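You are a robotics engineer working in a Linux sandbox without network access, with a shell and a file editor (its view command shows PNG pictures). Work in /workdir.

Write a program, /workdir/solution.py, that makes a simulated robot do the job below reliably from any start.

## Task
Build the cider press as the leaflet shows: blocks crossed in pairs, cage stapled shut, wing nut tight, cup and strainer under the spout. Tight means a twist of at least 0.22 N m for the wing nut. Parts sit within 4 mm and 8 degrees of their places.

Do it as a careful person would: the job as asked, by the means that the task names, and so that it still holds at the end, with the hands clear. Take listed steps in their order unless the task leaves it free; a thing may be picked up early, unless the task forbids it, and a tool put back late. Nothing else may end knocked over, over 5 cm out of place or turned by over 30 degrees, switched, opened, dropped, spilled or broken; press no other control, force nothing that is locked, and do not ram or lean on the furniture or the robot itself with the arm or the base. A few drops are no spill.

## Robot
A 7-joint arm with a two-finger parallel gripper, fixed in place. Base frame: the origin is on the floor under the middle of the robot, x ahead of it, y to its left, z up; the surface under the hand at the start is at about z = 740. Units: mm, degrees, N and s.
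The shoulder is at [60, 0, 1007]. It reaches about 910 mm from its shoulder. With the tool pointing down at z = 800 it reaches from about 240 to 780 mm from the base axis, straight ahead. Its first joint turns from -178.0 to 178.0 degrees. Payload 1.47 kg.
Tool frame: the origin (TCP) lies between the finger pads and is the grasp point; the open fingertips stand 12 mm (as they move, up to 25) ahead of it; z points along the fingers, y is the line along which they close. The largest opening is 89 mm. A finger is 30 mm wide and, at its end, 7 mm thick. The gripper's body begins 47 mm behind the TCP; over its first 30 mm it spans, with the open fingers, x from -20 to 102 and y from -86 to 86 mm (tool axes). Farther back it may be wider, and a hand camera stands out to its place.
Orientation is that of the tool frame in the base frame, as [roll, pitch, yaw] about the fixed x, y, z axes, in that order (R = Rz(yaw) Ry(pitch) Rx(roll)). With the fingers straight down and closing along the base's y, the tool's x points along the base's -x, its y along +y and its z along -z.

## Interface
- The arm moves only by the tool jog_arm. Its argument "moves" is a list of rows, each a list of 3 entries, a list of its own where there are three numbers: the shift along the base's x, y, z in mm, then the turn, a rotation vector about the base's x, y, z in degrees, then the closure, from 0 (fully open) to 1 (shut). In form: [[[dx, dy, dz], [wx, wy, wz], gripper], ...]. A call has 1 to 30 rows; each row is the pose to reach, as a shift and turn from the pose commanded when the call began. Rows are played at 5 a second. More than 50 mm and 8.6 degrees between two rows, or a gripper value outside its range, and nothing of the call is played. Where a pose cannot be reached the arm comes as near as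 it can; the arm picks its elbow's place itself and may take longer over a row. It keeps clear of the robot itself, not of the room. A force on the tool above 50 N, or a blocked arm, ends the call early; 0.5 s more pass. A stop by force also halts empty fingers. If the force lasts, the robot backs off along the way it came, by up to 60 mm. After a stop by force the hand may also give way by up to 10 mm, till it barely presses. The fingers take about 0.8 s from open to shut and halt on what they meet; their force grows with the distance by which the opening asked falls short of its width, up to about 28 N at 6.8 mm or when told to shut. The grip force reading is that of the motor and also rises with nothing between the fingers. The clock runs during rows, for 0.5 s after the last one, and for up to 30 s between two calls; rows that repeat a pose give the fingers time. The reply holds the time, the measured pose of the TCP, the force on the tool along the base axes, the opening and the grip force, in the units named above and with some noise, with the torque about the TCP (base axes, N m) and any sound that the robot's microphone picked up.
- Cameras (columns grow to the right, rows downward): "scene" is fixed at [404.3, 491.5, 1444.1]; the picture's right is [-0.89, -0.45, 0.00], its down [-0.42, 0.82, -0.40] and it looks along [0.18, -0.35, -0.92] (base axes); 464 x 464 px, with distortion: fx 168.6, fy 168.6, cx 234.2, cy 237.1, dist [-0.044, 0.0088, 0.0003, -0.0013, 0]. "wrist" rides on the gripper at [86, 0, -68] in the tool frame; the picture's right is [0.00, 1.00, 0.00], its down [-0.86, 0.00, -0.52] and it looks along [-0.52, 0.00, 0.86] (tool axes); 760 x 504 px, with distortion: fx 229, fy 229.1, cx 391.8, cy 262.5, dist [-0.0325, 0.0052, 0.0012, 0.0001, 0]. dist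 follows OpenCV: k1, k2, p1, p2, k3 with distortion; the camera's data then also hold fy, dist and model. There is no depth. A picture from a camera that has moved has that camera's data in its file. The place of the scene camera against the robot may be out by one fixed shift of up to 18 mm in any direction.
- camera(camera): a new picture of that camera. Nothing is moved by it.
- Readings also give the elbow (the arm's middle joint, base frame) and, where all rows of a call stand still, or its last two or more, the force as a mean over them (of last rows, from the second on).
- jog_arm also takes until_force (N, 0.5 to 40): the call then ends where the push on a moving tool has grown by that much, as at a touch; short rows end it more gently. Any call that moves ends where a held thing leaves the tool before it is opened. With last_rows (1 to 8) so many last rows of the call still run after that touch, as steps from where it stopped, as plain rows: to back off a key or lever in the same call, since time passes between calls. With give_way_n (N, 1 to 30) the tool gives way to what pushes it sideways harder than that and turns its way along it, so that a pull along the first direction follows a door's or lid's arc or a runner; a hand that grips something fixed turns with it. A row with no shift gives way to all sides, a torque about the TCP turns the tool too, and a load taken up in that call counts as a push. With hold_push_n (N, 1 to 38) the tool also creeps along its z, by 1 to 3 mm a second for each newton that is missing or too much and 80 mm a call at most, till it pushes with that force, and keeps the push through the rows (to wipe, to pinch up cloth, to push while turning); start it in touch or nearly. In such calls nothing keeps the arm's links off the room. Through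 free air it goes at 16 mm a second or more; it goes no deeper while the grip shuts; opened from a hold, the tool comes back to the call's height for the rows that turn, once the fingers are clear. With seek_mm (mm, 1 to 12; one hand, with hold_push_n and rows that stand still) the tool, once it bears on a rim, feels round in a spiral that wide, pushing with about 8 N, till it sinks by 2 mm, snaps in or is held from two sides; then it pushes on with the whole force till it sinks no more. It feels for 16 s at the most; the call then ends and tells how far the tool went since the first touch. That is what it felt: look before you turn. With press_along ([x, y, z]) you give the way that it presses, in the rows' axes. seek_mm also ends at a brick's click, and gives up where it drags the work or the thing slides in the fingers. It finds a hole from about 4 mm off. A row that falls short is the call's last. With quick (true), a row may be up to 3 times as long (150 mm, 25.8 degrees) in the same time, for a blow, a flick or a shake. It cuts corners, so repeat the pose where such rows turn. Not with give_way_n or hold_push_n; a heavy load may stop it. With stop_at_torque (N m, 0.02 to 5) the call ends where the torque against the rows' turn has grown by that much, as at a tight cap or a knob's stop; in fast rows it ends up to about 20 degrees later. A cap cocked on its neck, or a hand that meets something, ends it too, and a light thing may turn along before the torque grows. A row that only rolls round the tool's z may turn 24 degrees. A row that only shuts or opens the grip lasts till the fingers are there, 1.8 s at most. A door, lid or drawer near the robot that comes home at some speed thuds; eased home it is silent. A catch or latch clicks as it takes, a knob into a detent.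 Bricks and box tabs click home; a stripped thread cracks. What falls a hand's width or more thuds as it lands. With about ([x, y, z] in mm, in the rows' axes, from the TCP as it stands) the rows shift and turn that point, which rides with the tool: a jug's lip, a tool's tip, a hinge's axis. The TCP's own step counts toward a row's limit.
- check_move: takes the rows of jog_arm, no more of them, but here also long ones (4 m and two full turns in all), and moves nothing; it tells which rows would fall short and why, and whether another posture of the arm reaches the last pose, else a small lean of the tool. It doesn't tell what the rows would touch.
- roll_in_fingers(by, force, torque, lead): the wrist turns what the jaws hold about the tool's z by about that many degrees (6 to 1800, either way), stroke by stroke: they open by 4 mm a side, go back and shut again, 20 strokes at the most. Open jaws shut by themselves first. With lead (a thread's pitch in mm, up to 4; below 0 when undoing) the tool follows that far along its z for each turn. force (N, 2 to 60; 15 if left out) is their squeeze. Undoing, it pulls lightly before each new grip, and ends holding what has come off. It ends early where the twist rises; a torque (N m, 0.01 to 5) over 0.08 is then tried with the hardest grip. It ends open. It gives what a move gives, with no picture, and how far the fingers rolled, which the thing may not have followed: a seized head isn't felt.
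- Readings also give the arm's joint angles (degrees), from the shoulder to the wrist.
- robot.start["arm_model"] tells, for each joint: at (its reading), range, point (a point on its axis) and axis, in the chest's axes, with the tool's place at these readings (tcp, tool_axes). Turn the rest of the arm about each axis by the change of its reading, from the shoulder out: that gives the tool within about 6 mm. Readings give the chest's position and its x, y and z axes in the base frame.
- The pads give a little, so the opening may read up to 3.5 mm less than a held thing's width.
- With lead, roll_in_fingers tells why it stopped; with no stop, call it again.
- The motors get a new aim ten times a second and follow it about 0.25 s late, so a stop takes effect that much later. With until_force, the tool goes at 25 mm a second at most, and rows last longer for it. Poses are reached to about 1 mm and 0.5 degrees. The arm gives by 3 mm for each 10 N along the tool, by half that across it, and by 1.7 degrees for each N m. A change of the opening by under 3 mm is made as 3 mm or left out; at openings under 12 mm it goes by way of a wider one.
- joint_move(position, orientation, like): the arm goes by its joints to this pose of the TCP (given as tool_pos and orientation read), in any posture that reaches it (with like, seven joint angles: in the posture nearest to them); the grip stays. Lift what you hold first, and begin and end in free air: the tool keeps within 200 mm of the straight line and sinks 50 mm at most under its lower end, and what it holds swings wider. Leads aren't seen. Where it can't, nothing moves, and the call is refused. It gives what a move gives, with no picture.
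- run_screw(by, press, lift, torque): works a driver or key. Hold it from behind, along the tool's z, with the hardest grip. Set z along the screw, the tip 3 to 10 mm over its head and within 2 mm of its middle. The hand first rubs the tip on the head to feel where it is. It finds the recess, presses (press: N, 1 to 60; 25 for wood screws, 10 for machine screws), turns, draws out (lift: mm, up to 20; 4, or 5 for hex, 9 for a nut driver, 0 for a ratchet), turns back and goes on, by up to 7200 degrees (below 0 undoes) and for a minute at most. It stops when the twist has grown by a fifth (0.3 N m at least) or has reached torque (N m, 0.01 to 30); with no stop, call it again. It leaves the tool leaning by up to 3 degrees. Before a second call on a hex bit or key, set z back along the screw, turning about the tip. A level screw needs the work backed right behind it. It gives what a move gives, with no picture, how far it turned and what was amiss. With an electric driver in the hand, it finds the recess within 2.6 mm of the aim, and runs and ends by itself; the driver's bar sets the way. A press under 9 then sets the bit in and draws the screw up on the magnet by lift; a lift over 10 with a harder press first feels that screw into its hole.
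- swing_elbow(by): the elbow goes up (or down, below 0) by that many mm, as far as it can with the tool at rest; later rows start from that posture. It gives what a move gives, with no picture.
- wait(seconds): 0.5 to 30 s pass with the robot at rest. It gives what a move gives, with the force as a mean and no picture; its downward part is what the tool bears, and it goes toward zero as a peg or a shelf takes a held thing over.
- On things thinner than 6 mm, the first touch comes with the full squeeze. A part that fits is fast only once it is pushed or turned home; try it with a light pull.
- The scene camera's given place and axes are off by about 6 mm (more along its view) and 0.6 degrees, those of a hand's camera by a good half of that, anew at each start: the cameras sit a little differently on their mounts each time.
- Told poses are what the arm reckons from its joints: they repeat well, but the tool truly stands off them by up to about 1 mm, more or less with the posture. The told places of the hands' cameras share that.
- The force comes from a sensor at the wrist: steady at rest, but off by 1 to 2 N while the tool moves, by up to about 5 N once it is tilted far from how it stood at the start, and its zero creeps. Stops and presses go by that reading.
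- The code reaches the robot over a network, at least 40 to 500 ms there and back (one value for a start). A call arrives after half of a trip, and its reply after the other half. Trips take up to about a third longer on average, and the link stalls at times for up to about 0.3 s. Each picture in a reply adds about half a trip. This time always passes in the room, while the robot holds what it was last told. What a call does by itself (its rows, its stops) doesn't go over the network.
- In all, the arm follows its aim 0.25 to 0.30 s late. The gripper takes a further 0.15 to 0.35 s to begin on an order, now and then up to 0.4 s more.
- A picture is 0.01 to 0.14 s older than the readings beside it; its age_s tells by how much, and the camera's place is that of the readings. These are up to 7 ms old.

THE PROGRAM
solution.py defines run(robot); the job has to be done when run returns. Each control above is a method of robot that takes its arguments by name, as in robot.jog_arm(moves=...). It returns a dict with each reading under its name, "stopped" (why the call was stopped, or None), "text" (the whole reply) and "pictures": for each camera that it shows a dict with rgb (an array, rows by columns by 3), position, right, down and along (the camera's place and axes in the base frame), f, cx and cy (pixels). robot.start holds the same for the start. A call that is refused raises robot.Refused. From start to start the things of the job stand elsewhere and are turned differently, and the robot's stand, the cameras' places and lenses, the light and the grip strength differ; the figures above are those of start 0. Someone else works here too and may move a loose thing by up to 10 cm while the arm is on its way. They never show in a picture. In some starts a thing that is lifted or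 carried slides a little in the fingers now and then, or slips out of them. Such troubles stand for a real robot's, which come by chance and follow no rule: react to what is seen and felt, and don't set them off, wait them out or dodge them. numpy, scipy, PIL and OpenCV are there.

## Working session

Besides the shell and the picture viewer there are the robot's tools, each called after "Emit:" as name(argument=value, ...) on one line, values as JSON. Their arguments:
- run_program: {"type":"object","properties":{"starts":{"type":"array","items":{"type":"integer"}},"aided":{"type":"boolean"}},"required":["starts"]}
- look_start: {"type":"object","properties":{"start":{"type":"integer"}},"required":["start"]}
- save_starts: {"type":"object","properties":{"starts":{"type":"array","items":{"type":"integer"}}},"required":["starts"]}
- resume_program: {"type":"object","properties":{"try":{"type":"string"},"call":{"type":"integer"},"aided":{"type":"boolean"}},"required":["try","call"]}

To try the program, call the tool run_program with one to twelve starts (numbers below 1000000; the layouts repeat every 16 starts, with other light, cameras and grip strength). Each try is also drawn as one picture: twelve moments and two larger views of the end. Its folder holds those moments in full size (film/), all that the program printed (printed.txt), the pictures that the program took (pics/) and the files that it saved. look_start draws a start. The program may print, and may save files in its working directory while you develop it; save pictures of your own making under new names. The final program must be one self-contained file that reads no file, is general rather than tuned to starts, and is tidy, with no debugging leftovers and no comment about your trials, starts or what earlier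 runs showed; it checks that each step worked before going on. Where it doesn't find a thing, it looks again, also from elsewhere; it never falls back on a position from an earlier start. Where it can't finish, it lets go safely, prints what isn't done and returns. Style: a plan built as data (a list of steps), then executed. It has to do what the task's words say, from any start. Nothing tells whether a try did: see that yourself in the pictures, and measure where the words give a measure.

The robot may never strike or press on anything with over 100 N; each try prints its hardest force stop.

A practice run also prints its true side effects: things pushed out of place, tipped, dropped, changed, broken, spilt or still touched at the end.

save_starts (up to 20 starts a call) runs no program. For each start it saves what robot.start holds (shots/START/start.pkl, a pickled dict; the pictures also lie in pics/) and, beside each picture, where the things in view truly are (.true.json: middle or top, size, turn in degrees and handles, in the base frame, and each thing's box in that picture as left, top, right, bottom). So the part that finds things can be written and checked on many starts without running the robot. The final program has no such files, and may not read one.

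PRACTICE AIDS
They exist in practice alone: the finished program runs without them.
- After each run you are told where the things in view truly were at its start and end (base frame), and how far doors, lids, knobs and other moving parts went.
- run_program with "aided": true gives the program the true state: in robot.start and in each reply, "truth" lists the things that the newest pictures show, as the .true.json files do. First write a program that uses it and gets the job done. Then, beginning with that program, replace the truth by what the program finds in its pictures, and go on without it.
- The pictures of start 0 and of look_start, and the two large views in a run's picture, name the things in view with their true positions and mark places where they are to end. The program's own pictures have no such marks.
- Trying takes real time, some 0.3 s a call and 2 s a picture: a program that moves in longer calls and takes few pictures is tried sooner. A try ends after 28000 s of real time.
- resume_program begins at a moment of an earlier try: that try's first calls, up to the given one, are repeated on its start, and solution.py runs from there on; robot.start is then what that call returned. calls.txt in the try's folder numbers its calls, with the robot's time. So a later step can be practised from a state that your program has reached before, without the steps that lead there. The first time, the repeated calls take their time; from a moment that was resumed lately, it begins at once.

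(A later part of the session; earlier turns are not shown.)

```bash
cd /workdir; ls; wc -l src/*.py; cat src/0*.py src/10_geometry.py src/20_hand.py src/25_parts.py
```

```text
__pycache__
dev
pics
runs
shots
solution.py
src
src_009
src_014
src_016
start0
view
  202 src/10_geometry.py
   96 src/20_hand.py
  193 src/25_parts.py
  335 src/30_vision.py
   91 src/35_scene.py
  190 src/40_arm.py
  252 src/50_plan.py
   37 src/55_steps.py
  412 src/60_build.py
 1808 total
from contextlib import suppress
from copy import copy
from dataclasses import dataclass, field, replace
from functools import cached_property, lru_cache
from itertools import cycle, islice, product

import cv2
import numpy as np
from scipy import fft, linalg
from scipy.spatial import ConvexHull
from scipy.spatial.transform import Rotation

# ------------------------------------------------------------------ geometry

UP = np.array([0.0, 0.0, 1.0])


def shift(x=0.0, y=0.0, z=0.0):
    pose = np.eye(4)
    pose[:3, 3] = x, y, z
    return pose


def turn(x=0.0, y=0.0, z=0.0):
    """The pose of a rotation vector, in degrees."""
    pose = np.eye(4)
    pose[:3, :3] = cv2.Rodrigues(np.radians([float(x), float(y), float(z)]))[0]
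    return pose


def inverse(pose):
    back = np.eye(4)
    back[:3, :3] = pose[:3, :3].T
    back[:3, 3] = -pose[:3, :3].T @ pose[:3, 3]
    return back


def apply(pose, points):
    return np.asarray(points, float) @ pose[:3, :3].T + pose[:3, 3]


def unit(vectors):
    return vectors / np.maximum(np.linalg.norm(vectors, axis=-1, keepdims=True), 1e-9)


def wrap(degrees):
    return (degrees + 180.0) % 360.0 - 180.0


def yaw_of(pose):
    return np.degrees(np.arctan2(pose[1, 0], pose[0, 0]))


def between(start, end):
    """Shift and rotation vector, in the base's axes, from one pose to another."""
    spin = Rotation.from_matrix(end[:3, :3] @ start[:3, :3].T).as_rotvec(degrees=True)
    return end[:3, 3] - start[:3, 3], spin


def apart(start, end):
    """Distance and angle between two poses."""
    return tuple(np.linalg.norm(part) for part in between(start, end))


def moved(pose, by, spin=(0, 0, 0)):
    """A pose shifted, and turned about its own origin, in the base's axes."""
    return shift(*(pose[:3, 3] + by)) @ turn(*spin) @ shift(*-pose[:3, 3]) @ pose


def spun(pose, angle, about=None):
    """A pose turned about the vertical through a point, or through its origin."""
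    about = pose[:3, 3] if about is None else about
    return shift(*about) @ turn(z=angle) @ shift(*-about) @ pose


def level(pose):
    """A pose at the same place and with the same heading, but level."""
    return shift(*pose[:3, 3]) @ turn(z=yaw_of(pose))


def steps_to(start, end, length, angle):
    """Poses along the straight way, the end included, no more than that length and angle apart."""
    by, spin = between(start, end)
    count = max(1, int(np.ceil(max(np.linalg.norm(by) / length, np.linalg.norm(spin) / angle))))
    return [moved(start, by * share, spin * share) for share in np.arange(1, count + 1) / count]


def arc(radius, first=0.0, last=360.0, count=25):
    angles = np.radians(np.linspace(first, last, count))
    return radius * np.c_[np.cos(angles), np.sin(angles)]


def at_height(outline, z):
    return np.c_[outline, np.full(len(outline), float(z))]


class Shape:
    """A rigid thing: convex solids, which hide and obstruct, and the edges that a picture shows."""

    def __init__(self, gleams=False):
        self.gleams, self.hulls, self.rounds = gleams, [], []
        self.edge_points, self.edge_ways = np.zeros((0, 3)), np.zeros((0, 3))
        self.planes, self.first_plane = np.zeros((0, 4)), []

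    def solid(self, corners, at=np.eye(4)):
        corners = apply(at, corners)
        faces = ConvexHull(corners).equations
        faces = faces[np.unique(faces.round(3) + 0.0, axis=0, return_index=True)[1]]
        self.hulls.append(corners)
        self.first_plane.append(len(self.planes))
        self.planes = np.vstack([self.planes, faces])
        self.corners = np.vstack(self.hulls)
        self.middle, self.half = (self.corners.min(0) + self.corners.max(0)) / 2, np.ptp(self.corners, axis=0) / 2
        self.radius = np.linalg.norm(self.corners - self.middle, axis=1).max()
        return self

    def path(self, corners, at=np.eye(4), spacing=3.0):
        corners = apply(at, corners)
        for a, b in zip(corners[:-1], corners[1:]):
            count = max(1, int(np.linalg.norm(b - a) / spacing + 0.37))
            self.edge_points = np.vstack([self.edge_points, a + np.outer((np.arange(count) + 0.5) / count, b - a)])
            self.edge_ways = np.vstack([self.edge_ways, np.tile(unit(b - a), (count, 1))])
        return self

    def circle(self, radius, z, at=np.eye(4), first=0.0, last=360.0):
        count = max(16, int(np.radians(last - first) * radius / 3.0))
        rim = at_height(arc(radius, first, last, 2 * count + 1)[1::2], z)
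        self.edge_points = np.vstack([self.edge_points, apply(at, rim)])
        self.edge_ways = np.vstack([self.edge_ways, unit(np.cross(UP, rim)) @ at[:3, :3].T])
        return self

    def prism(self, outline, z0, z1, at=np.eye(4), edges=True):
        low, high = at_height(outline, z0), at_height(outline, z1)
        if edges:
            for corners in [np.vstack([low, low[:1]]), np.vstack([high, high[:1]]), *zip(low, high)]:
                self.path(corners, at)
        return self.solid(np.vstack([low, high]), at)

    def box(self, x0, x1, y0, y1, z0, z1, at=np.eye(4), edges=True):
        return self.prism([(x0, y0), (x1, y0), (x1, y1), (x0, y1)], z0, z1, at, edges)

    def drum(self, radius, z0, z1, at=np.eye(4), rims=True, sides=True):
        if rims:
            self.circle(radius, z0, at).circle(radius, z1, at)
        if sides and z1 - z0 > 6:
            self.rod(*apply(at, np.outer((z0 + 1.3, z1 - 1.3), UP)), radius, radius)
        return self.prism(arc(radius, count=13 if radius < 10 else 25)[:-1], z0, z1, at, edges=False)

    def rod(self, a, b, radius_a, radius_b, spacing=2.6, faces=np.zeros((0, 3))):
        """The outline of a round surface from a to b, all round or only between faces with these normals."""
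        count = max(2, int(np.linalg.norm(b - a) / spacing))
        shares = (np.arange(count)[:, None] + 0.5) / count
        self.rounds.append((a + shares * (b - a), unit(b - a), radius_a + shares * (radius_b - radius_a), faces))
        return self

    def rounded_box(self, half_sizes, radius, at):
        signs = np.array(list(product((-1, 1), repeat=3)))
        inner = apply(at, signs * (np.array(half_sizes) - radius))
        for a, b in zip(*np.nonzero(np.triu(signs @ signs.T == 1))):
            self.rod(inner[a], inner[b], radius, radius, 1.8, (at[:3, :3] * signs[a]).T[signs[a] == signs[b]])
        ball = radius * unit(np.array(list(product((-1, 0, 1), repeat=3)), float))
        return self.solid((inner[:, None] + ball @ at[:3, :3].T).reshape(-1, 3))

    def edges(self, eye):
        """Points on the edges and outlines that an eye there may see, and their directions."""
        points, ways = [self.edge_points], [self.edge_ways]
        for line, axis, radii, faces in self.rounds:
            toward = eye - line[0] - axis * ((eye - line[0]) @ axis)
            sine = radii.mean() / max(np.linalg.norm(toward), 1e-6)
            for side in (-1, 1) if sine < 0.8 else ():
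                out = sine * unit(toward) + side * np.sqrt(1 - sine ** 2) * np.cross(axis, unit(toward))
                if (faces @ out > -0.01).all():
                    points.append(line + radii * out)
                    ways.append(np.tile(unit(points[-1][-1] - points[-1][0]), (len(line), 1)))
        return np.vstack(points), np.vstack(ways)

    def distance(self, points):
        """How far, at least, each point lies outside."""
        heights = points @ self.planes[:, :3].T + self.planes[:, 3]
        return np.maximum.reduceat(heights, self.first_plane, axis=1).min(1)

    def hides(self, eye, points, grow=-0.35):
        """Which points the solids, grown by that much, hide from the eye."""
        start = points @ self.planes[:, :3].T + self.planes[:, 3] - grow
        rate = unit(eye - points) @ self.planes[:, :3].T
        cross = -start / np.where(np.abs(rate) < 1e-9, 1e-9, rate)
        entering = rate <= -1e-9
        enter = np.maximum.reduceat(np.where(entering, cross, 0.0), self.first_plane, axis=1)
        leave = np.minimum.reduceat(np.where(entering, np.inf, cross), self.first_plane, axis=1)
        leave = np.minimum(leave, np.linalg.norm(eye - points, axis=1)[:, None])
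        return (leave > np.maximum(enter, 0.0) + 0.05).any(1)


def clearance(points, bodies, far=20.0):
    """How near points come to these (shape, pose) bodies; far, if they keep farther off than that."""
    least = far
    for shape, pose in bodies:
        local = apply(inverse(pose), points)
        local = local[(np.abs(local - shape.middle) < shape.half + least).all(1)]
        if len(local):
            least = min(least, shape.distance(local).min())
    return least


# ------------------------------------------------------------------ the hand

OPEN = 88.8
WRIST = 247.0       # how far the wrist lies behind the TCP


def tool_down(yaw, lean=0.0):
    """Fingers down with the camera toward yaw; a lean tips the hand's back toward the camera's side."""
    return turn(z=yaw) @ turn(y=lean) @ turn(x=180)


def tip_of(gap):
    """How far the fingertips stand ahead of the TCP at an opening."""
    return np.sqrt(55.0 ** 2 - (gap / 2 - 9.0) ** 2) - 29.9


def hand_shape(gap):
    """Fingers, linkage and body at an opening, in the tool's frame."""
    return _hand_shape(int(round(gap)))


@lru_cache(maxsize=None)
def _hand_shape(gap):
    half, tip, hand = gap / 2, tip_of(gap), Shape()
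    for at in (np.eye(4), turn(z=180)):
        hand.box(-15.5, 15.5, half, half + 7, tip - 39, tip, at, edges=False)
        hand.box(-13, 13, half + 4, half + 12, tip - 44, tip - 11, at, edges=False)
        knuckle = [(half + 33, tip - 58), (half + 33, tip - 68), (half + 5, tip - 50)]
        for rest in ([(half + 5, tip - 36), (half + 17, tip - 38)], [(48, -97), (14, -76)]):
            hand.solid([(x, y, z) for x in (-13, 13) for y, z in knuckle + rest], at)
    return hand.solid([(x * a, y * b, z) for a in (-1, 1) for b in (-1, 1) for x, y, z in (
        (20, 40, -47), (15, 50, -49), (26, 44, -56), (20, 54, -60), (30, 30, -77), (22, 54, -90),
        (34, 20, -110), (38, 12, -150), (20, 47, -145))])


def skin(corners, spacing):
    """Points all over the surface of a convex solid."""
    points = []
    for a, b, c in corners[ConvexHull(corners).simplices]:
        count = int(max(np.linalg.norm([b - a, c - a, c - b], axis=1)) / (spacing / 2)) + 1
        points += [a + (i * (b - a) + j * (c - a)) / count for i in range(count + 1) for j in range(count + 1 - i)]
    points = np.vstack([corners, points])
    thinned = np.unique(np.floor(points / spacing), axis=0, return_index=True)[1]
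    return np.vstack([corners, points[thinned]])


@lru_cache(maxsize=None)
def _hand_skin(gap):
    rear = Shape().box(-58, -30, -16, 16, -123, -85, edges=False)
    rear.solid([(x, y, z) for y in (-22, 22) for x, z in ((104, -56), (120, -84), (112, -102), (84, -106), (66, -78))])
    rear.solid([(x, y, z) for y in (-10, 10) for x, z in ((76, -86), (86, -100), (30, -132), (30, -112))])
    rear.drum(39, -190, -150).box(-11, 11, -56, -30, -184, -162, edges=False)
    hulls = _hand_shape(gap).hulls
    pads, links = hulls[0:8:4], hulls[1:4] + hulls[5:]
    return (np.vstack([skin(hull, 5.0) for hull in pads]),
            np.vstack([skin(hull, 9.0) for hull in links + rear.hulls]))


def hand_skin(gap):
    """Points on the two pads, and on all the rest of the hand with its camera and boxes."""
    return _hand_skin(int(round(gap)))


@dataclass(eq=False)
class Grip:
    """A way to hold a thing: the tool's pose in the thing's frame, and the point between the pads.

    With a skew the jaws come on turned by that much, and line the thing up as they shut.
    """
    pose: np.ndarray
    point: np.ndarray
    width: float
    cost: float
    skew: float = 0.0

    @property
    def opening(self):
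        return min(OPEN, self.width + 22 + 0.9 * abs(self.skew))

    @property
    def release(self):
        return self.width + 9


def pinches(floor, height, width, yaws, leans, offsets=(0,), skews=(0,), cost=0.0):
    """Grips on a thing of some width that rises by a height from the floor down to which the pads may reach."""
    pad = np.array([(x, 0, tip_of(width) - z) for x in np.linspace(-15, 15, 31) for z in range(38)])
    grips = []
    for yaw, lean, offset, skew in product(yaws, leans, offsets, skews):
        across, _, up = apply(tool_down(0, lean), pad).T
        at = floor @ turn(z=yaw) @ shift(offset)
        pose = at @ shift(-across[up < up.min() + height].mean(), 0, -up.min()) @ tool_down(0, lean)
        grips.append(Grip(pose, at[:3, 3], width, cost + (lean / 30) ** 2 + (offset / 30) ** 2 + abs(skew) / 8, skew))
    return grips


# ----------------------------------------------------------------- the things
# Each shape stands on z = 0 as it lies on the table. The press's x axis runs from the spindle to the spout.

TABLE = 740.0
TABLE_TOP = np.array([(-660, -230), (740, 470)])    # its corners, in the press's frame
BOARD, FLOOR, SPINDLE_TOP, CUP_X = 16.0, 103.3, 247.4, 131.8
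LUG_X, LUG_Y, LUG_TOP = 12.0, 91.0, 86.0
LUGS = [(LUG_X, LUG_Y, LUG_TOP), (LUG_X, -LUG_Y, LUG_TOP)]
REST_TOP = 32.3
LYING = shift(0, 9, 6) @ turn(x=90)     # a staple on its side, from the frame in which its legs point down
LEG = 25.0
NUT_START, NUT_SEAT, PITCH = FLOOR + 129.5, FLOOR + 119.3, 2.0
STANDOFF = 45.0                         # the last look at a thing is from this far above the grip


def press_shape():
    press = Shape().box(-110.3, 173.7, -107, 107, 0, BOARD).drum(98.8, 99, FLOOR, rims=False, sides=False)
    for radius, z in ((98.8, 114.3), (93.6, 114.3), (93.6, FLOOR), (98.8, 99)):
        press.circle(radius, z, first=10, last=350)
    for angle in range(15, 360, 15):
        press.box(93.6, 98.3, -12.6, 12.6, 99, 114.3, turn(z=angle), edges=False)
    for side in (1, -1):
        press.box(-2, 2, side * 71.3, side * 87.4, FLOOR, 116)
        press.box(98.8, 117.2, side * 11.3, side * 14.7, 99.5, 112.3)
        press.box(-13, 13, -3.5, 3.5, BOARD, BOARD + 8, shift(CUP_X - 11, side * 31.5) @ turn(z=side * 18), edges=False)
    press.box(93.6, 117.2, -11.3, 11.3, 99.5, FLOOR, edges=False)
    press.drum(6.7, FLOOR, SPINDLE_TOP - 5, rims=False).drum(4, SPINDLE_TOP - 5, SPINDLE_TOP, rims=False, sides=False)
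    press.circle(4, SPINDLE_TOP).circle(27.1, BOARD, shift(CUP_X)).circle(23.8, BOARD, shift(CUP_X))
    for angle in (60, 180, 300):
        press.drum(6.5, BOARD, 99, turn(z=angle) @ shift(88.7), rims=False)
    return press


def cage_shape():
    cage = Shape()
    for stave in range(8):
        cage.box(70.7, 78.3, -11.15, 11.15, 0, 94, turn(z=(stave - 3.5) * 22.12))
    for z0, z1 in ((14, 30), (70, 86)):
        cage.circle(80.5, z0, first=-84, last=84).circle(80.5, z1, first=-84, last=84)
        for angle in range(-77, 78, 14):
            cage.box(78.3, 80, -9.8, 9.8, z0, z1, turn(z=angle), edges=False)
    for side in (1, -1):
        at = shift(LUG_X, side * LUG_Y)
        cage.drum(7.3, 69, LUG_TOP, at).circle(3.3, LUG_TOP, at)
    return cage


def moon_shape():
    moon = Shape().box(24.2, 43.4, -42.6, 42.6, 12, 26).prism(arc(65.6, -76, 76, 13), 0, 12, edges=False)
    for side in (1, -1):
        moon.prism([(1, side * 15.5), (1, side * 65.6), (16, side * 63.6), (16, side * 8)], 0, 12, edges=False)
    for z in (0, 12):
        moon.circle(65.6, z, first=-89, last=89).circle(15.5, z, first=-86, last=86)
        moon.path([(1, 15.5, z), (1, 65.6, z)]).path([(1, -15.5, z), (1, -65.6, z)])
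    return moon


def nut_shape():
    nut = Shape().drum(14.8, 0, 20).circle(7.6, 20)
    wing = [(13, 2), (21.5, 6.3), (29.7, 20.5), (29.1, 32), (26.8, 35.3), (18.2, 34.1), (13, 20)]
    for angle in (0, 180):
        nut.prism(wing, -3.9, 3.9, turn(z=angle) @ turn(x=90))
    return nut


def staple_shape():
    staple = Shape(gleams=True).rounded_box((17.5, 5.6, 8.4), 2.5, LYING @ shift(z=9))
    for side in (1, -1):
        at = LYING @ shift(side * LUG_X)
        staple.drum(1.9, -19.5, 0, at, rims=False).drum(0.6, -LEG, -19.5, at, rims=False, sides=False)
        staple.rod(*apply(at, [(0, 0, -19.5), (0, 0, -LEG)]), 1.9, 0.5, spacing=1.3)
        staple.path([(-0.3, 0, -LEG), (0.3, 0, -LEG)], at, spacing=0.2)
    return staple


def cup_shape():
    cup = Shape().drum(27, 0, 54).circle(23.9, 54).circle(27, 43.9).circle(27, 49.5)
    cup.drum(3.5, 14, 41, shift(45.3), rims=False)
    for z in (12.9, 42.8):
        cup.drum(3.5, 27, 43, shift(z=z) @ turn(y=90), rims=False)
    return cup.path([(29, -3.4, 44), (47, -3.4, 44), (48.8, 0, 44), (47, 3.4, 44), (29, 3.4, 44)], spacing=1.5)


def strainer_shape():
    strainer = Shape().circle(29, 17).circle(26.9, 17).circle(29, 7).circle(19.9, 9).circle(15.9, 2)
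    for angle in range(0, 360, 20):
        strainer.box(26.9, 28.6, -5, 5, 7, 17, turn(z=angle), edges=False)
        strainer.box(19.9, 28, -4.4, 4.4, 7, 9, turn(z=angle), edges=False)
    return strainer.drum(17, 0, 2, rims=False, sides=False)


def rest_shape():
    rest = Shape().box(-44.8, 44.8, -29.8, 29.8, 0, REST_TOP)
    for x in (-24, 24):
        for y in (-LUG_X, LUG_X):
            rest.circle(3.5, REST_TOP, shift(x, y))
    return rest


def leaflet_shape():
    """The sheet leans back along its x axis; its foot lies along y."""
    leaflet = Shape().prism([(0, 0), (0, 4), (151, 265), (190, 0)], -210, 210, turn(x=90), edges=False)
    for y in (-210, -120, -40, 40, 120, 210):
        leaflet.path([(0, y, 4.5), (136, y, 240)], spacing=8)
    return leaflet.path([(0, -210, 4), (0, 210, 4)], spacing=8)


@dataclass(eq=False)
class Kind:
    """A kind of thing: how many there are, their shape, its turn of symmetry, where it shows which colour, its grips."""
    name: str
    count: int
    shape: Shape
    period: float
    colour: str
    spots: np.ndarray
    grips: list = ()
    rests: tuple = (np.eye(4),)     # the ways in which it may lie on the table


def spots_along(x0, x1, y, z):
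    return at_height(np.c_[np.linspace(x0, x1, 9), np.full(9, y)], z)


LEANS, FAR_LEANS, SKEWS = (0, 12, -12, 24, -24, 35, -36, -48), (-36, -48, -56), (25, -25, 42, -42)
PRESS = Kind("press", 1, press_shape(), 360, "red", at_height(arc(50), FLOOR))
LEAFLET = Kind("leaflet", 1, leaflet_shape(), 360, "pale",
               np.array([(x, y, 6 + x * 1.73) for x in range(10, 71, 15) for y in range(-180, 181, 60)]))
WALL = Kind("wall", 1, Shape().box(-900, 900, 480, 600, -50, 900, edges=False), 360, "pale", np.zeros((0, 3)))
CAGE = Kind("cage half", 2, cage_shape(), 360, "wood", at_height(arc(74.5, -77.4, 77.4, 8), 94),
            [grip for gap in (0, 1, -1, 2, -2) for grip in
             pinches(turn(z=22.12 * gap) @ shift(74.8, 0, 70), 24, 11.4, (90, -90), LEANS, cost=2.5 * abs(gap))])
DISC = Kind("drain disc", 1, Shape().drum(67.8, 0, 10).drum(13.8, 10, 24).circle(7.9, 24), 0, "wood",
            at_height(arc(50), 10), pinches(shift(z=12), 12, 27.6, (0,), (0, 20, -20, 37, 41, -40)))
MOON = Kind("half-moon board", 2, moon_shape(), 360, "wood", at_height(arc(55, -80, 80, 12), 12),
            pinches(shift(33.8, 0, 14), 12, 19.2, (90, -90), LEANS, (0, 14, -14, 24, -24))
            + pinches(shift(33.8, 0, 14), 12, 19.2, (90, -90), FAR_LEANS, skews=SKEWS))
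REST = Kind("staple rest", 1, rest_shape(), 180, "wood", spots_along(-35, 35, 0, REST_TOP))
PLATE = Kind("pressure plate", 1, Shape().drum(43.8, 0, 6).drum(15.7, 6, 18).circle(8, 18), 0, "red",
             at_height(arc(32), 6), pinches(shift(z=8), 10, 31.4, (0,), LEANS))
CUP = Kind("cup", 1, cup_shape(), 360, "pale", at_height(arc(25.5), 54),
           pinches(shift(z=32), 22, 54, (0, 180), LEANS)
           + pinches(shift(z=32), 22, 54, (25, -25, 48, -48, 132, -132, 155, -155), LEANS, cost=1)
           + pinches(shift(z=47.5), 6.5, 54, (70, -70, 90, -90, 110, -110), LEANS, cost=4))
BLOCK = Kind("block", 6, Shape().box(-49.7, 49.7, -10.85, 10.85, 0, 20), 180, "wood", spots_along(-42, 42, 0, 20),
             pinches(shift(z=3), 17, 21.7, (0,), LEANS, (0, 22, -22, 30, -30))
             + pinches(shift(z=3), 17, 21.7, (0,), FAR_LEANS, skews=SKEWS))
STRAINER = Kind("strainer", 1, strainer_shape(), 0, "grey", at_height(arc(23), 9),
                pinches(shift(z=4), 13, 58, (0,), LEANS))
WASHER = Kind("washer", 1, Shape().drum(17.6, 0, 5).circle(8.4, 5), 0, "brass", at_height(arc(13), 5),
              pinches(shift(z=-3), 8, 35.2, (0,), LEANS) + pinches(shift(z=1.6), 3.4, 35.2, (0,), LEANS, cost=5),
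              (shift(z=8.2), np.eye(4)))
NUT = Kind("wing nut", 1, nut_shape(), 180, "dark",
           np.vstack([at_height(arc(11, count=9), 20), [(22, 0, 34), (-22, 0, 34)]]),
           pinches(shift(z=3), 17, 29.6, (0,), LEANS) + pinches(shift(z=18.5), 14, 59, (90,), LEANS, cost=2)
           + pinches(shift(z=3), 17, 29.6, (20, -20), FAR_LEANS, cost=3))
STAPLE = Kind("staple", 2, staple_shape(), 360, "brass", spots_along(-13, 13, 0, 12),
              pinches(shift(z=2), 9.5, 35, (90, -90), (0, 10, -10, 20, -20, 35, -35, -45, -50, -55))
              + pinches(shift(z=2), 9.5, 35, (90, -90), FAR_LEANS, skews=(20, -20))
              + pinches(shift(0, 12.7, 2), 9.5, 42.6, (0, 180), (0, 12, -12), cost=6)
              + pinches(LYING @ shift(z=3), 15, 35, (90, -90), (0, 12, -12, -24, -36), (0, 6, -6))
              + pinches(LYING @ shift(z=3), 15, 35, (90, -90), (24,), (0, 6, -6), cost=2)
              + pinches(LYING @ shift(z=10), 8, 11, (0, 180), (0, -12, -24, -36), cost=8))
KINDS = [PRESS, LEAFLET, CAGE, DISC, MOON, REST, PLATE, CUP, BLOCK, STRAINER, WASHER, NUT, STAPLE]
TINTS = {   # the least and the most redness, yellowness and lightness, against the table's grey
    "red": ((0.55, -0.3, -2.0), (2.5, 0.5, 0.3)),
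    "wood": ((0.08, 0.17, -0.9), (0.5, 0.68, 0.7)),
    "brass": ((0.0, 0.55, -0.9), (0.55, 2.5, 1.0)),
    "dark": ((-0.18, -0.18, -3.0), (0.2, 0.2, -0.3)),
    "pale": ((-0.15, -0.15, 0.03), (0.22, 0.22, 2.0)),
    "grey": ((-0.15, -0.15, -0.5), (0.15, 0.15, 1.2)),
}


@dataclass(eq=False)
class Thing:
    kind: Kind
    pose: np.ndarray
    sure: bool = True       # the last look at its place showed it there
    built: bool = False
    setbacks: int = 0
    way_out: tuple = ()     # offsets by which it leaves a tight place, the farthest first
    failed: tuple = ()      # the grips that have gone wrong on it

    @property
    def body(self):
        return self.kind.shape, self.pose

    @property
    def middle(self):
        return apply(self.pose, self.kind.shape.middle)cat: 'src/0*.py': No such file or directory
```

```bash
cd /workdir; cat src/30_vision.py src/35_scene.py
```

```text
# -------------------------------------------------------------------- vision

SUM = np.ones((1, 3), np.float32)


def told_camera(picture):
    """The pose of a picture's camera as the robot tells it."""
    pose = shift(*picture["position"])
    axes = np.array([picture["right"], picture["down"], picture["along"]], float)
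    pose[:3, :3] = Rotation.from_matrix(axes.T).as_matrix()
    return pose


def edge_field(image):
    """How clear the edges at each pixel are (0 to 1), with twice their normal's angle as the phase."""
    dx, dy = (cv2.Sobel(image, -1, *order, scale=0.125) for order in ((1, 0), (0, 1)))
    square = cv2.transform(dx * dx - dy * dy, SUM) + 2j * cv2.transform(dx * dy, SUM)
    return square / (np.abs(square) + (0.012 * (cv2.transform(image, SUM) + 120)) ** 2)


class View:
    """A picture of the hand's camera, with the tool's pose, the camera's place on it and the jaws' opening."""

    def __init__(self, picture, tool, mount, gap):
        self.rgb = np.ascontiguousarray(picture["rgb"])
        self.smooth = cv2.GaussianBlur(self.rgb.astype(np.float32), (0, 0), 0.6)
        self.tool, self.mount, self.gap = tool, mount, gap
        self.focus = np.array([picture["f"], picture.get("fy", picture["f"])], float)
        self.centre = np.array([picture["cx"], picture["cy"]], float) - 0.5
        self.warp = np.array(picture.get("dist", np.zeros(5)), float)

    @property
    def camera(self):
        return self.tool @ self.mount

    @property
    def eye(self):
        return self.camera[:3, 3]

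    @cached_property
    def dulled(self):
        """The same view with all that is as yellow as brass painted flat, so that its gleams give no edges."""
        view, (_, green, blue) = copy(self), np.split(self.smooth, 3, axis=2)
        brass = np.clip(((green - blue) / (green + blue + 25) - 0.1) / 0.3, 0, 1)
        view.smooth = self.smooth * (1 - brass) ** 2 + brass * np.float32([255, 255, 0])
        vars(view).pop("blurred_edges", None)
        return view

    def suited(self, shape):
        return self.dulled if shape.gleams else self

    @cached_property
    def blurred_edges(self):
        edges = edge_field(self.smooth)
        return cv2.GaussianBlur(np.dstack([edges.real, edges.imag]).astype(np.float32), (0, 0), 2.0)

    def project(self, points):
        """Pixels of points; those behind or far beside the camera land outside the picture."""
        local = apply(inverse(self.camera), points)
        depth = np.maximum(local[..., 2], 1e-3)
        x, y = np.clip(local[..., 0] / depth, -3, 3), np.clip(local[..., 1] / depth, -3, 3)
        k1, k2, p1, p2, k3 = self.warp
        r2 = x * x + y * y
        gain = 1 + r2 * (k1 + r2 * (k2 + r2 * k3))
        bent = [x * gain + 2 * p1 * x * y + p2 * (r2 + 2 * x * x), y * gain + p1 * (r2 + 2 * y * y) + 2 * p2 * x * y]
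        return np.stack(bent, -1) * self.focus + self.centre

    def bearings(self, pixels):
        """Unit rays through pixels, in the camera's axes."""
        bent = ((np.asarray(pixels, float) - self.centre) / self.focus).reshape(-1, 1, 2)
        flat = cv2.undistortPoints(bent, np.eye(3), self.warp).reshape(-1, 2)
        return unit(at_height(flat, 1.0))

    def sample(self, pixels, image=None):
        pixels = pixels.astype(np.float32)
        return cv2.remap(self.smooth if image is None else image, pixels[..., 0], pixels[..., 1], cv2.INTER_LINEAR,
                         borderMode=cv2.BORDER_REPLICATE)

    def in_frame(self, pixels, margin=4):
        return ((pixels >= margin) & (pixels < np.array(self.rgb.shape[1::-1]) - margin)).all(-1)

    def shows(self, points, things=()):
        """Which points lie in the picture, hidden neither by the hand nor by these (shape, pose) things."""
        free = self.in_frame(self.project(points))
        for shape, pose, grow in [(hand_shape(self.gap), self.tool, 1.2)] + [(*thing, -0.35) for thing in things]:
            if free.any():
                back = inverse(pose)
                free[free] = ~shape.hides(apply(back, self.eye), apply(back, points[free]), grow)
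        return free

    def tint(self, points):
        """Redness, yellowness and lightness at these points, against the grey of the table round about."""
        around = at_height(np.vstack([arc(radius) for radius in range(40, 241, 40)]) + points[:, :2].mean(0), TABLE)
        spots, table = (np.log(self.sample(self.project(where)[None])[0] + 5) for where in (points, around))
        table = table[np.argsort(np.ptp(table, axis=1) + ~self.shows(around))[:len(table) // 3]]
        red, green, blue = np.median(spots, 0) - np.median(table, 0)
        return np.array([red - green, green - blue, green])

    def across(self, points, ways):
        """Pixels of edge points, and unit steps in the picture across their edges."""
        pixels = self.project(points)
        along = unit(self.project(points + 0.1 * ways) - pixels)
        return pixels, along[..., ::-1] * (-1, 1)

    def steepness(self, pixels, normals, reach):
        """Offsets across each edge, the colour's slope at them, and the brightness round about."""
        offsets = np.arange(-reach - 1.0, reach + 1.01, 0.5)
        line = pixels[:, None] + offsets[:, None] * normals[:, None]
        along = np.c_[normals[:, 1], -normals[:, 0]][:, None]
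        colours = (self.sample(line - along) + self.sample(line) + self.sample(line + along)) / 3
        slope = np.linalg.norm(colours[:, 2:] - colours[:, :-2], axis=2)
        return offsets[1:-1], slope, colours.mean((1, 2))[:, None] + 40.0

    def nearest_edges(self, pixels, normals, reach):
        """For each point: how far across lies the likeliest edge of the picture, and how clear that is (0 to 1)."""
        offsets, slope, light = self.steepness(pixels, normals, reach)
        before, here, after = slope[:, :-2], slope[:, 1:-1], slope[:, 2:]
        clear = np.where((here >= before) & (here > after), np.clip((here - 2.5) / light / 0.1, 0, 1), 0.0)
        merit = clear * (here / light) ** 0.25 * np.exp(-(offsets[1:-1] / (0.6 * reach + 0.4)) ** 2)
        best = np.arange(len(pixels)), merit.argmax(1)
        fine = 0.25 * (before - after)[best] / np.minimum((before + after - 2 * here)[best], -1e-6)
        return offsets[1:-1][best[1]] + np.clip(fine, -0.25, 0.25), clear[best]


def visible_edges(shape, pose, view, others):
    """The edge points of a shape that a view shows, and their directions, in the shape's axes."""
    points, ways = shape.edges(apply(inverse(pose), view.eye))
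    placed = apply(pose, points)
    end_on = np.abs((unit(placed - view.eye) * (ways @ pose[:3, :3].T)).sum(1)) > 0.97
    keep = view.shows(placed, [(shape, pose), *others]) & ~end_on
    return points[keep], ways[keep]


def misfit(view, pose, edges, reach):
    """For placed edge points: the pixels that each moves per mm, that it is off, and how clear its edge is."""
    points, ways = apply(pose, edges[0]), edges[1] @ pose[:3, :3].T
    pixels, normals = view.across(points, ways)
    rates = np.stack([((view.project(points + 0.1 * axis) - pixels) * normals).sum(1) / 0.1 for axis in np.eye(3)], 1)
    return (points, rates, *view.nearest_edges(pixels, normals, reach))


def leverage(points, rates, frame):
    """The pixels that points move per mm along, and per degree about, the axes of a frame."""
    return np.c_[rates @ frame[:3, :3], np.radians(np.cross(points - frame[:3, 3], rates)) @ frame[:3, :3]]


def borne_out(misses, clear):
    return np.minimum(2 * clear, 1) * (np.abs(misses) < 0.9)


def best_step(equations, strayed, leeway, reach):
    """The step that best explains the misses, with outliers played down, and the share of edges borne out."""
    rows, misses, clear = (np.concatenate(part) for part in zip(*equations))
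    stiffness, step = 1.0 / np.maximum(leeway, 1e-3) ** 2, np.zeros(len(leeway))
    for _ in range(4):
        trust = 0.5 * clear / (1 + ((misses - rows @ step) / (0.3 * reach)) ** 2)
        step = np.linalg.solve(rows.T * trust @ rows + np.diag(stiffness), rows.T * trust @ misses - stiffness * strayed)
    return step, borne_out(misses, clear).mean()


def fit(shape, guess, views, leeway, others=(), reaches=(6, 4, 3, 2, 2, 1.5, 1.5), frame=None):
    """Fits a shape's edges to pictures. Gives the pose and the share of its edges that the pictures bear out.

    leeway: how far the guess may be off along (mm) and about (degrees) the axes of a frame, or the base's at its middle.
    """
    frame = shift(*apply(guess, shape.middle)) if frame is None else frame
    pose, strayed, views = guess, np.zeros(6), [view.suited(shape) for view in views]
    for count, reach in enumerate(reaches):
        if count % 3 == 0:
            seen = [visible_edges(shape, pose, view, others) for view in views]
        misfits = [misfit(view, pose, edges, reach) for view, edges in zip(views, seen) if len(edges[0]) >= 8]
        if not misfits:
            return guess, 0.0
        equations = [(leverage(points, rates, frame), misses, clear) for points, rates, misses, clear in misfits]
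        step, support = best_step(equations, strayed, np.array(leeway, float), reach)
        strayed += step
        pose = frame @ shift(*strayed[:3]) @ turn(*strayed[3:]) @ inverse(frame) @ guess
    return pose, support


def weakest_support(shape, pose, view, others, axes):
    """The share of edges borne out among those that hold a shape against the shift, along some axes, for which it is least."""
    edges = visible_edges(shape, pose, view, others)
    if len(edges[0]) < 8:
        return 0.0
    _, rates, misses, clear = misfit(view.suited(shape), pose, edges, 1.5)
    rates = rates @ axes
    return linalg.eigvalsh(rates.T * borne_out(misses, clear) @ rates, rates.T @ rates + 1e-6 * np.eye(axes.shape[1]))[0]


def likeliest(shape, guess, view, moves, others, doubts=0.0):
    """The few unlike moves (poses that act on the guess) after which a shape's edges meet most edges of a picture."""
    points, ways = (part[::len(part) // 120 + 1] for part in visible_edges(shape, guess, view, others))
    if len(points) < 8:
        return []
    turns = (moves @ guess)[:, :3, :3].transpose(0, 2, 1)
    placed = points @ turns + (moves @ guess)[:, None, :3, 3]
    pixels, normals = view.across(placed, ways @ turns)
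    edges = view.sample(pixels, view.suited(shape).blurred_edges) @ [1, -1j]
    chosen = []
    for index in np.argsort(doubts - (edges * (normals @ [1, 1j]) ** 2).real.mean(1))[:100]:
        if all(np.linalg.norm(placed[index] - placed[other], axis=1).max() > 6 for other in chosen):
            chosen.append(index)
    return moves[chosen[:4]]


def locate(shape, guess, view, leeway, others, period):
    """Fits a shape to a close view: near the guess or, failing that, shifted and turned. Gives its pose and support."""
    def fit_from(start):
        pose, support = fit(shape, start, [view], leeway, others)
        return pose, (support + 2 * weakest_support(shape, pose, view, others, np.eye(3, 2))) / 3

    near = fit_from(guess)
    if near[1] > 0.72:
        return near
    span, spins = np.arange(-21, 22, 3), np.outer(range(-48, 49, 6) if period else [0], UP)
    moves = moves_about(apply(guess, shape.middle), product(span, span, [0]), spins)
    far = [fit_from(move @ guess) for move in likeliest(shape, guess, view, moves, others)]
    return max([found for found in far if found[1] > near[1] + 0.08], key=lambda found: found[1], default=near)


def locate_held(shape, guess, point, view, others):
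    """Fits a shape that the pads hold at a point. Gives its pose, and whether it has slid from the guess.

    One view tells little along its line of sight, so the guess holds unless a slide clearly changes the picture.
    """
    closing = view.tool[:3, 1]
    across = unit(np.cross(closing, apply(guess, point) - view.eye))
    axes = np.eye(4)
    axes[:3, :3] = np.c_[across, closing, np.cross(across, closing)]

    def fit_from(start, depth):
        pose, support = fit(shape, start, [view], (2, 0.7, depth, 1.5, 3 * depth, 1.5), others, (4, 3, 2, 1.5, 1.5),
                            shift(*apply(start, point)) @ axes)
        return pose, (support + 3 * weakest_support(shape, pose, view, others, across[:, None])) / 4

    def shows_slide(pose):
        return np.abs((apply(pose, shape.corners) - apply(near, shape.corners)) @ across).max() > 2.5

    near, support = fit_from(guess, 0.5)
    if support > 0.5 or len(visible_edges(shape, guess, view, others)[0]) < 25:
        return near, False
    down = unit(closing * closing[2] - UP)
    slides, spins = np.array(list(product(np.arange(-6, 21, 2), (-3, 0, 3)))), np.arange(-40, 41, 4)
    moves = moves_about(apply(guess, point), slides @ [down, np.cross(down, closing)], np.outer(spins, closing))
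    doubts = (((slides / (100, 20)) ** 2).sum(1)[:, None] + (spins / 100) ** 2).ravel()
    far = [fit_from(move @ guess, 1.0) for move in likeliest(shape, guess, view, moves, others, doubts)]
    far = [(pose, merit) for pose, merit in far if merit > max(support + 0.2, 0.55) and shows_slide(pose)]
    return (max(far, key=lambda found: found[1])[0], True) if far else (near, False)


def moves_about(point, shifts, spins):
    """All pairs of a shift and a turn about a point, as poses."""
    turns = np.array([shift(*point) @ turn(*spin) @ shift(*-point) for spin in spins])
    return (np.array([shift(*by) for by in shifts])[:, None] @ turns).reshape(-1, 4, 4)


def calibrate(shape, guess, views, others=()):
    """Fits a fixed thing together with the camera's place on the hand. Gives its pose, that place and the support."""
    leeway = np.array([20, 20, 0.2, 0.05, 0.05, 3, 3, 3, 8, 0.6, 0.6, 0.6])
    pose, mount, strayed = guess, views[0].mount, np.zeros(12)
    for count, reach in enumerate((10, 8, 6, 4, 3, 2, 2, 1.5, 1.5, 1.5)):
        if count % 3 == 0:
            seen = [visible_edges(shape, pose, view, others) for view in views]
        equations = []
        for view, edges in zip(views, seen):
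            if len(edges[0]) >= 8:
                points, rates, misses, clear = misfit(view, pose, edges, reach)
                rows = np.c_[leverage(points, rates, shift(*pose[:3, 3])), -leverage(points, rates, view.camera)]
                equations.append((rows, misses, clear))
        step, support = best_step(equations, strayed, leeway, reach)
        strayed += step
        pose, mount = moved(pose, step[:3], step[3:6]), mount @ shift(*step[6:9]) @ turn(*step[9:])
        for view in views:
            view.mount = mount
    return pose, mount, support


class Chart:
    """A patch of the table on which the edges of several pictures are laid together, height by height."""
    CELL, COARSE = 2.0, 8

    def __init__(self, frame, half_sizes, views, others):
        self.frame, self.views, self.others, self.layers = frame, views, others, {}
        self.counts = [fft.next_fast_len(int(half / self.CELL / self.COARSE * 2) + 1) for half in half_sizes]
        self.size = tuple(self.COARSE * count for count in self.counts)
        cells = np.meshgrid(*((np.arange(count) + 0.5) * self.COARSE - 0.5 for count in self.counts))
        self.grid = self.place_of(np.stack(cells, -1).reshape(-1, 2))

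    def place_of(self, cells):
        return apply(self.frame, at_height((cells - np.array(self.size) / 2) * self.CELL, 0))

    def spread(self, values):
        return cv2.resize(values.reshape(*self.counts[::-1], -1).astype(np.float32), self.size)

    def layer(self, height):
        """The spectrum of the edges' doubled directions at a height above the table."""
        if height not in self.layers:
            points, total, weights = self.grid + height * UP, 0.0, 0.02
            for view in self.views:
                trust = view.shows(points, self.others) * (400 / np.linalg.norm(points - view.eye, axis=1)) ** 4
                if trust.any():
                    trust = self.spread(np.minimum(trust, 3))
                    total = total + trust * edge_field(view.sample(self.spread(view.project(points))))
                    weights = weights + trust
            self.layers[height] = fft.fft2(np.zeros(self.size[::-1], np.complex64) + total / weights)
        return self.layers[height]

    def matches(self, shape, period, rest):
        """The level poses, best first, at which a shape's outline from above meets the most edges."""
        points, ways = shape.edges(shape.middle + 900 * UP)
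        keep = (np.abs(ways[:, 2]) < 0.3) & ~shape.hides(shape.middle + 900 * UP, points)
        points, ways = apply(rest, points[keep]), ways[keep]
        heights = np.round(points[:, 2] / 4) * 4
        levels, members = np.unique(heights, return_counts=True)
        levels = levels[np.argsort(-members)[:2]]
        best, yaws = np.full(self.size[::-1], -1, np.float32), np.zeros(self.size[::-1], np.float32)
        for yaw in np.linspace(0, period, int(np.radians(period) * shape.radius / 5) + 1, endpoint=False):
            spectrum = 0
            for level in levels:
                cells = np.round(apply(turn(z=yaw), points[heights == level])[:, 1::-1] / self.CELL).astype(int)
                normals = 1j * (ways[heights == level] @ [1, 1j, 0]) * np.exp(1j * np.radians(yaw))
                pattern = np.zeros(self.size[::-1], np.complex64)
                np.add.at(pattern, tuple((cells % self.size[::-1]).T), normals ** 2)
                spectrum = spectrum + self.layer(level) * fft.fft2(pattern).conj()
            score = fft.ifft2(spectrum).real / np.isin(heights, levels).sum()
            yaws[score > best] = yaw
            best = np.maximum(best, score)
        rows, columns = np.nonzero((best == cv2.dilate(best, np.ones((13, 13)))) & (best > 0.33))
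        for index in np.argsort(-best[rows, columns])[:150]:
            row, column = rows[index], columns[index]
            place = self.place_of(np.array([[column, row]]))[0]
            yield shift(*place) @ turn(z=yaw_of(self.frame) + yaws[row, column]) @ rest, best[row, column]


class Scene:
    """What is known of the things on the table."""

    def __init__(self):
        self.things, self.frame = [], None

    def on_table(self, points, margin=0.0):
        """Which points lie over the table, that far inside its edges."""
        local = apply(inverse(self.frame), points)[..., :2]
        return ((local > TABLE_TOP[0] + margin) & (local < TABLE_TOP[1] - margin)).all(-1)

    def of(self, kind):
        return [thing for thing in self.things if thing.kind is kind]

    def bodies(self, but=None):
        return [thing.body for thing in self.things if thing is not but]

    def screens(self, but=None):
        """The bodies that are tall enough to hide others."""
        return [thing.body for thing in self.things if thing is not but and thing.sure and thing.kind is not WALL
                and (thing.built or thing.kind.shape.half[2] > 25)]

    def best_views(self, kind, pose, views, but=None):
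        """The three nearest views that show most of a thing."""
        spots, screens = apply(pose, kind.spots), self.screens(but)
        views = sorted(views, key=lambda view: np.linalg.norm(view.eye - pose[:3, 3]))
        return [view for view in views if view.shows(spots, screens).mean() > 0.6][:3]

    def taken(self, kind, pose):
        """Whether a known thing stands where this one would."""
        spots = apply(pose, kind.spots)
        spots = np.vstack([spots, at_height(spots[:, :2], TABLE + 4)])
        return clearance(spots, [thing.body for thing in self.things if thing.sure]) < 0.5

    def try_guess(self, kind, guess, views):
        """The pose at which the views show such a thing near a guess, and how well; 0 where the colour is wrong."""
        free = not self.taken(kind, guess) and (kind is PRESS or self.on_table(guess[:3, 3]))
        views = self.best_views(kind, guess, views) if free else []
        if views:
            tint = np.median([view.tint(apply(guess, kind.spots)) for view in views], 0)
            if (tint > TINTS[kind.colour][0]).all() and (tint < TINTS[kind.colour][1]).all():
                return fit(kind.shape, guess, views, np.array([5, 5, 0.5, 0.1, 0.1, 5]), self.screens(),
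                           reaches=(4, 3, 2, 2, 1.5))
        return guess, 0.0

    def candidates(self, kind, rest, chart):
        """The poses at which a chart's pictures may show such a thing, each with its merit."""
        for guess, score in chart.matches(kind.shape, kind.period, rest):
            guesses = [guess, spun(guess, 180)] if kind.period > 180 else [guess]
            pose, support = max((self.try_guess(kind, guess, chart.views) for guess in guesses), key=lambda tried: tried[1])
            if support + score / 2 > 0.8:
                yield support + score / 2, pose

    def search(self, views, frame, half_sizes, kinds=KINDS):
        """Looks in a patch of the table for the things whose places aren't known."""
        for kind in kinds:
            wanted = kind.count - sum(thing.sure for thing in self.of(kind))
            if wanted <= 0:
                continue
            chart, found = Chart(frame, half_sizes, views, self.screens()), []
            for rest in kind.rests:
                found += islice(self.candidates(kind, rest, chart), wanted + 8)
            for _, pose in sorted(found, key=lambda find: -find[0]):
                if wanted and not self.taken(kind, pose):
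                    self.enter(kind, pose)
                    wanted -= 1

    def enter(self, kind, pose):
        """Notes a thing that was found: the nearest that had gone missing, or a new one."""
        missing = [thing for thing in self.of(kind) if not thing.sure]
        if missing:
            thing = min(missing, key=lambda thing: apart(thing.pose, pose)[0])
            thing.pose, thing.sure, thing.way_out = pose, True, ()
        else:
            self.things.append(Thing(kind, pose))

    def update(self, view, centre):
        """Checks the loose things round a place against a new picture, and finds those that have been moved."""
        for thing in self.things:
            loose = not thing.built and np.linalg.norm(thing.middle - centre) < 300
            if loose and self.best_views(thing.kind, thing.pose, [view], thing):
                screens = self.screens(thing)
                pose, support = fit(thing.kind.shape, thing.pose, [view], np.array([3, 3, 0.3, 0.1, 0.1, 3]), screens,
                                    reaches=(3, 2, 1.5))
                support = (2 * support + weakest_support(thing.kind.shape, pose, view, screens, np.eye(3, 2))) / 3
                thing.sure = support > (0.5 if thing.sure else 0.65)
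                if thing.sure:
                    thing.pose = pose
        self.search([view], shift(*centre[:2], TABLE), (300, 300), KINDS[2:])
```

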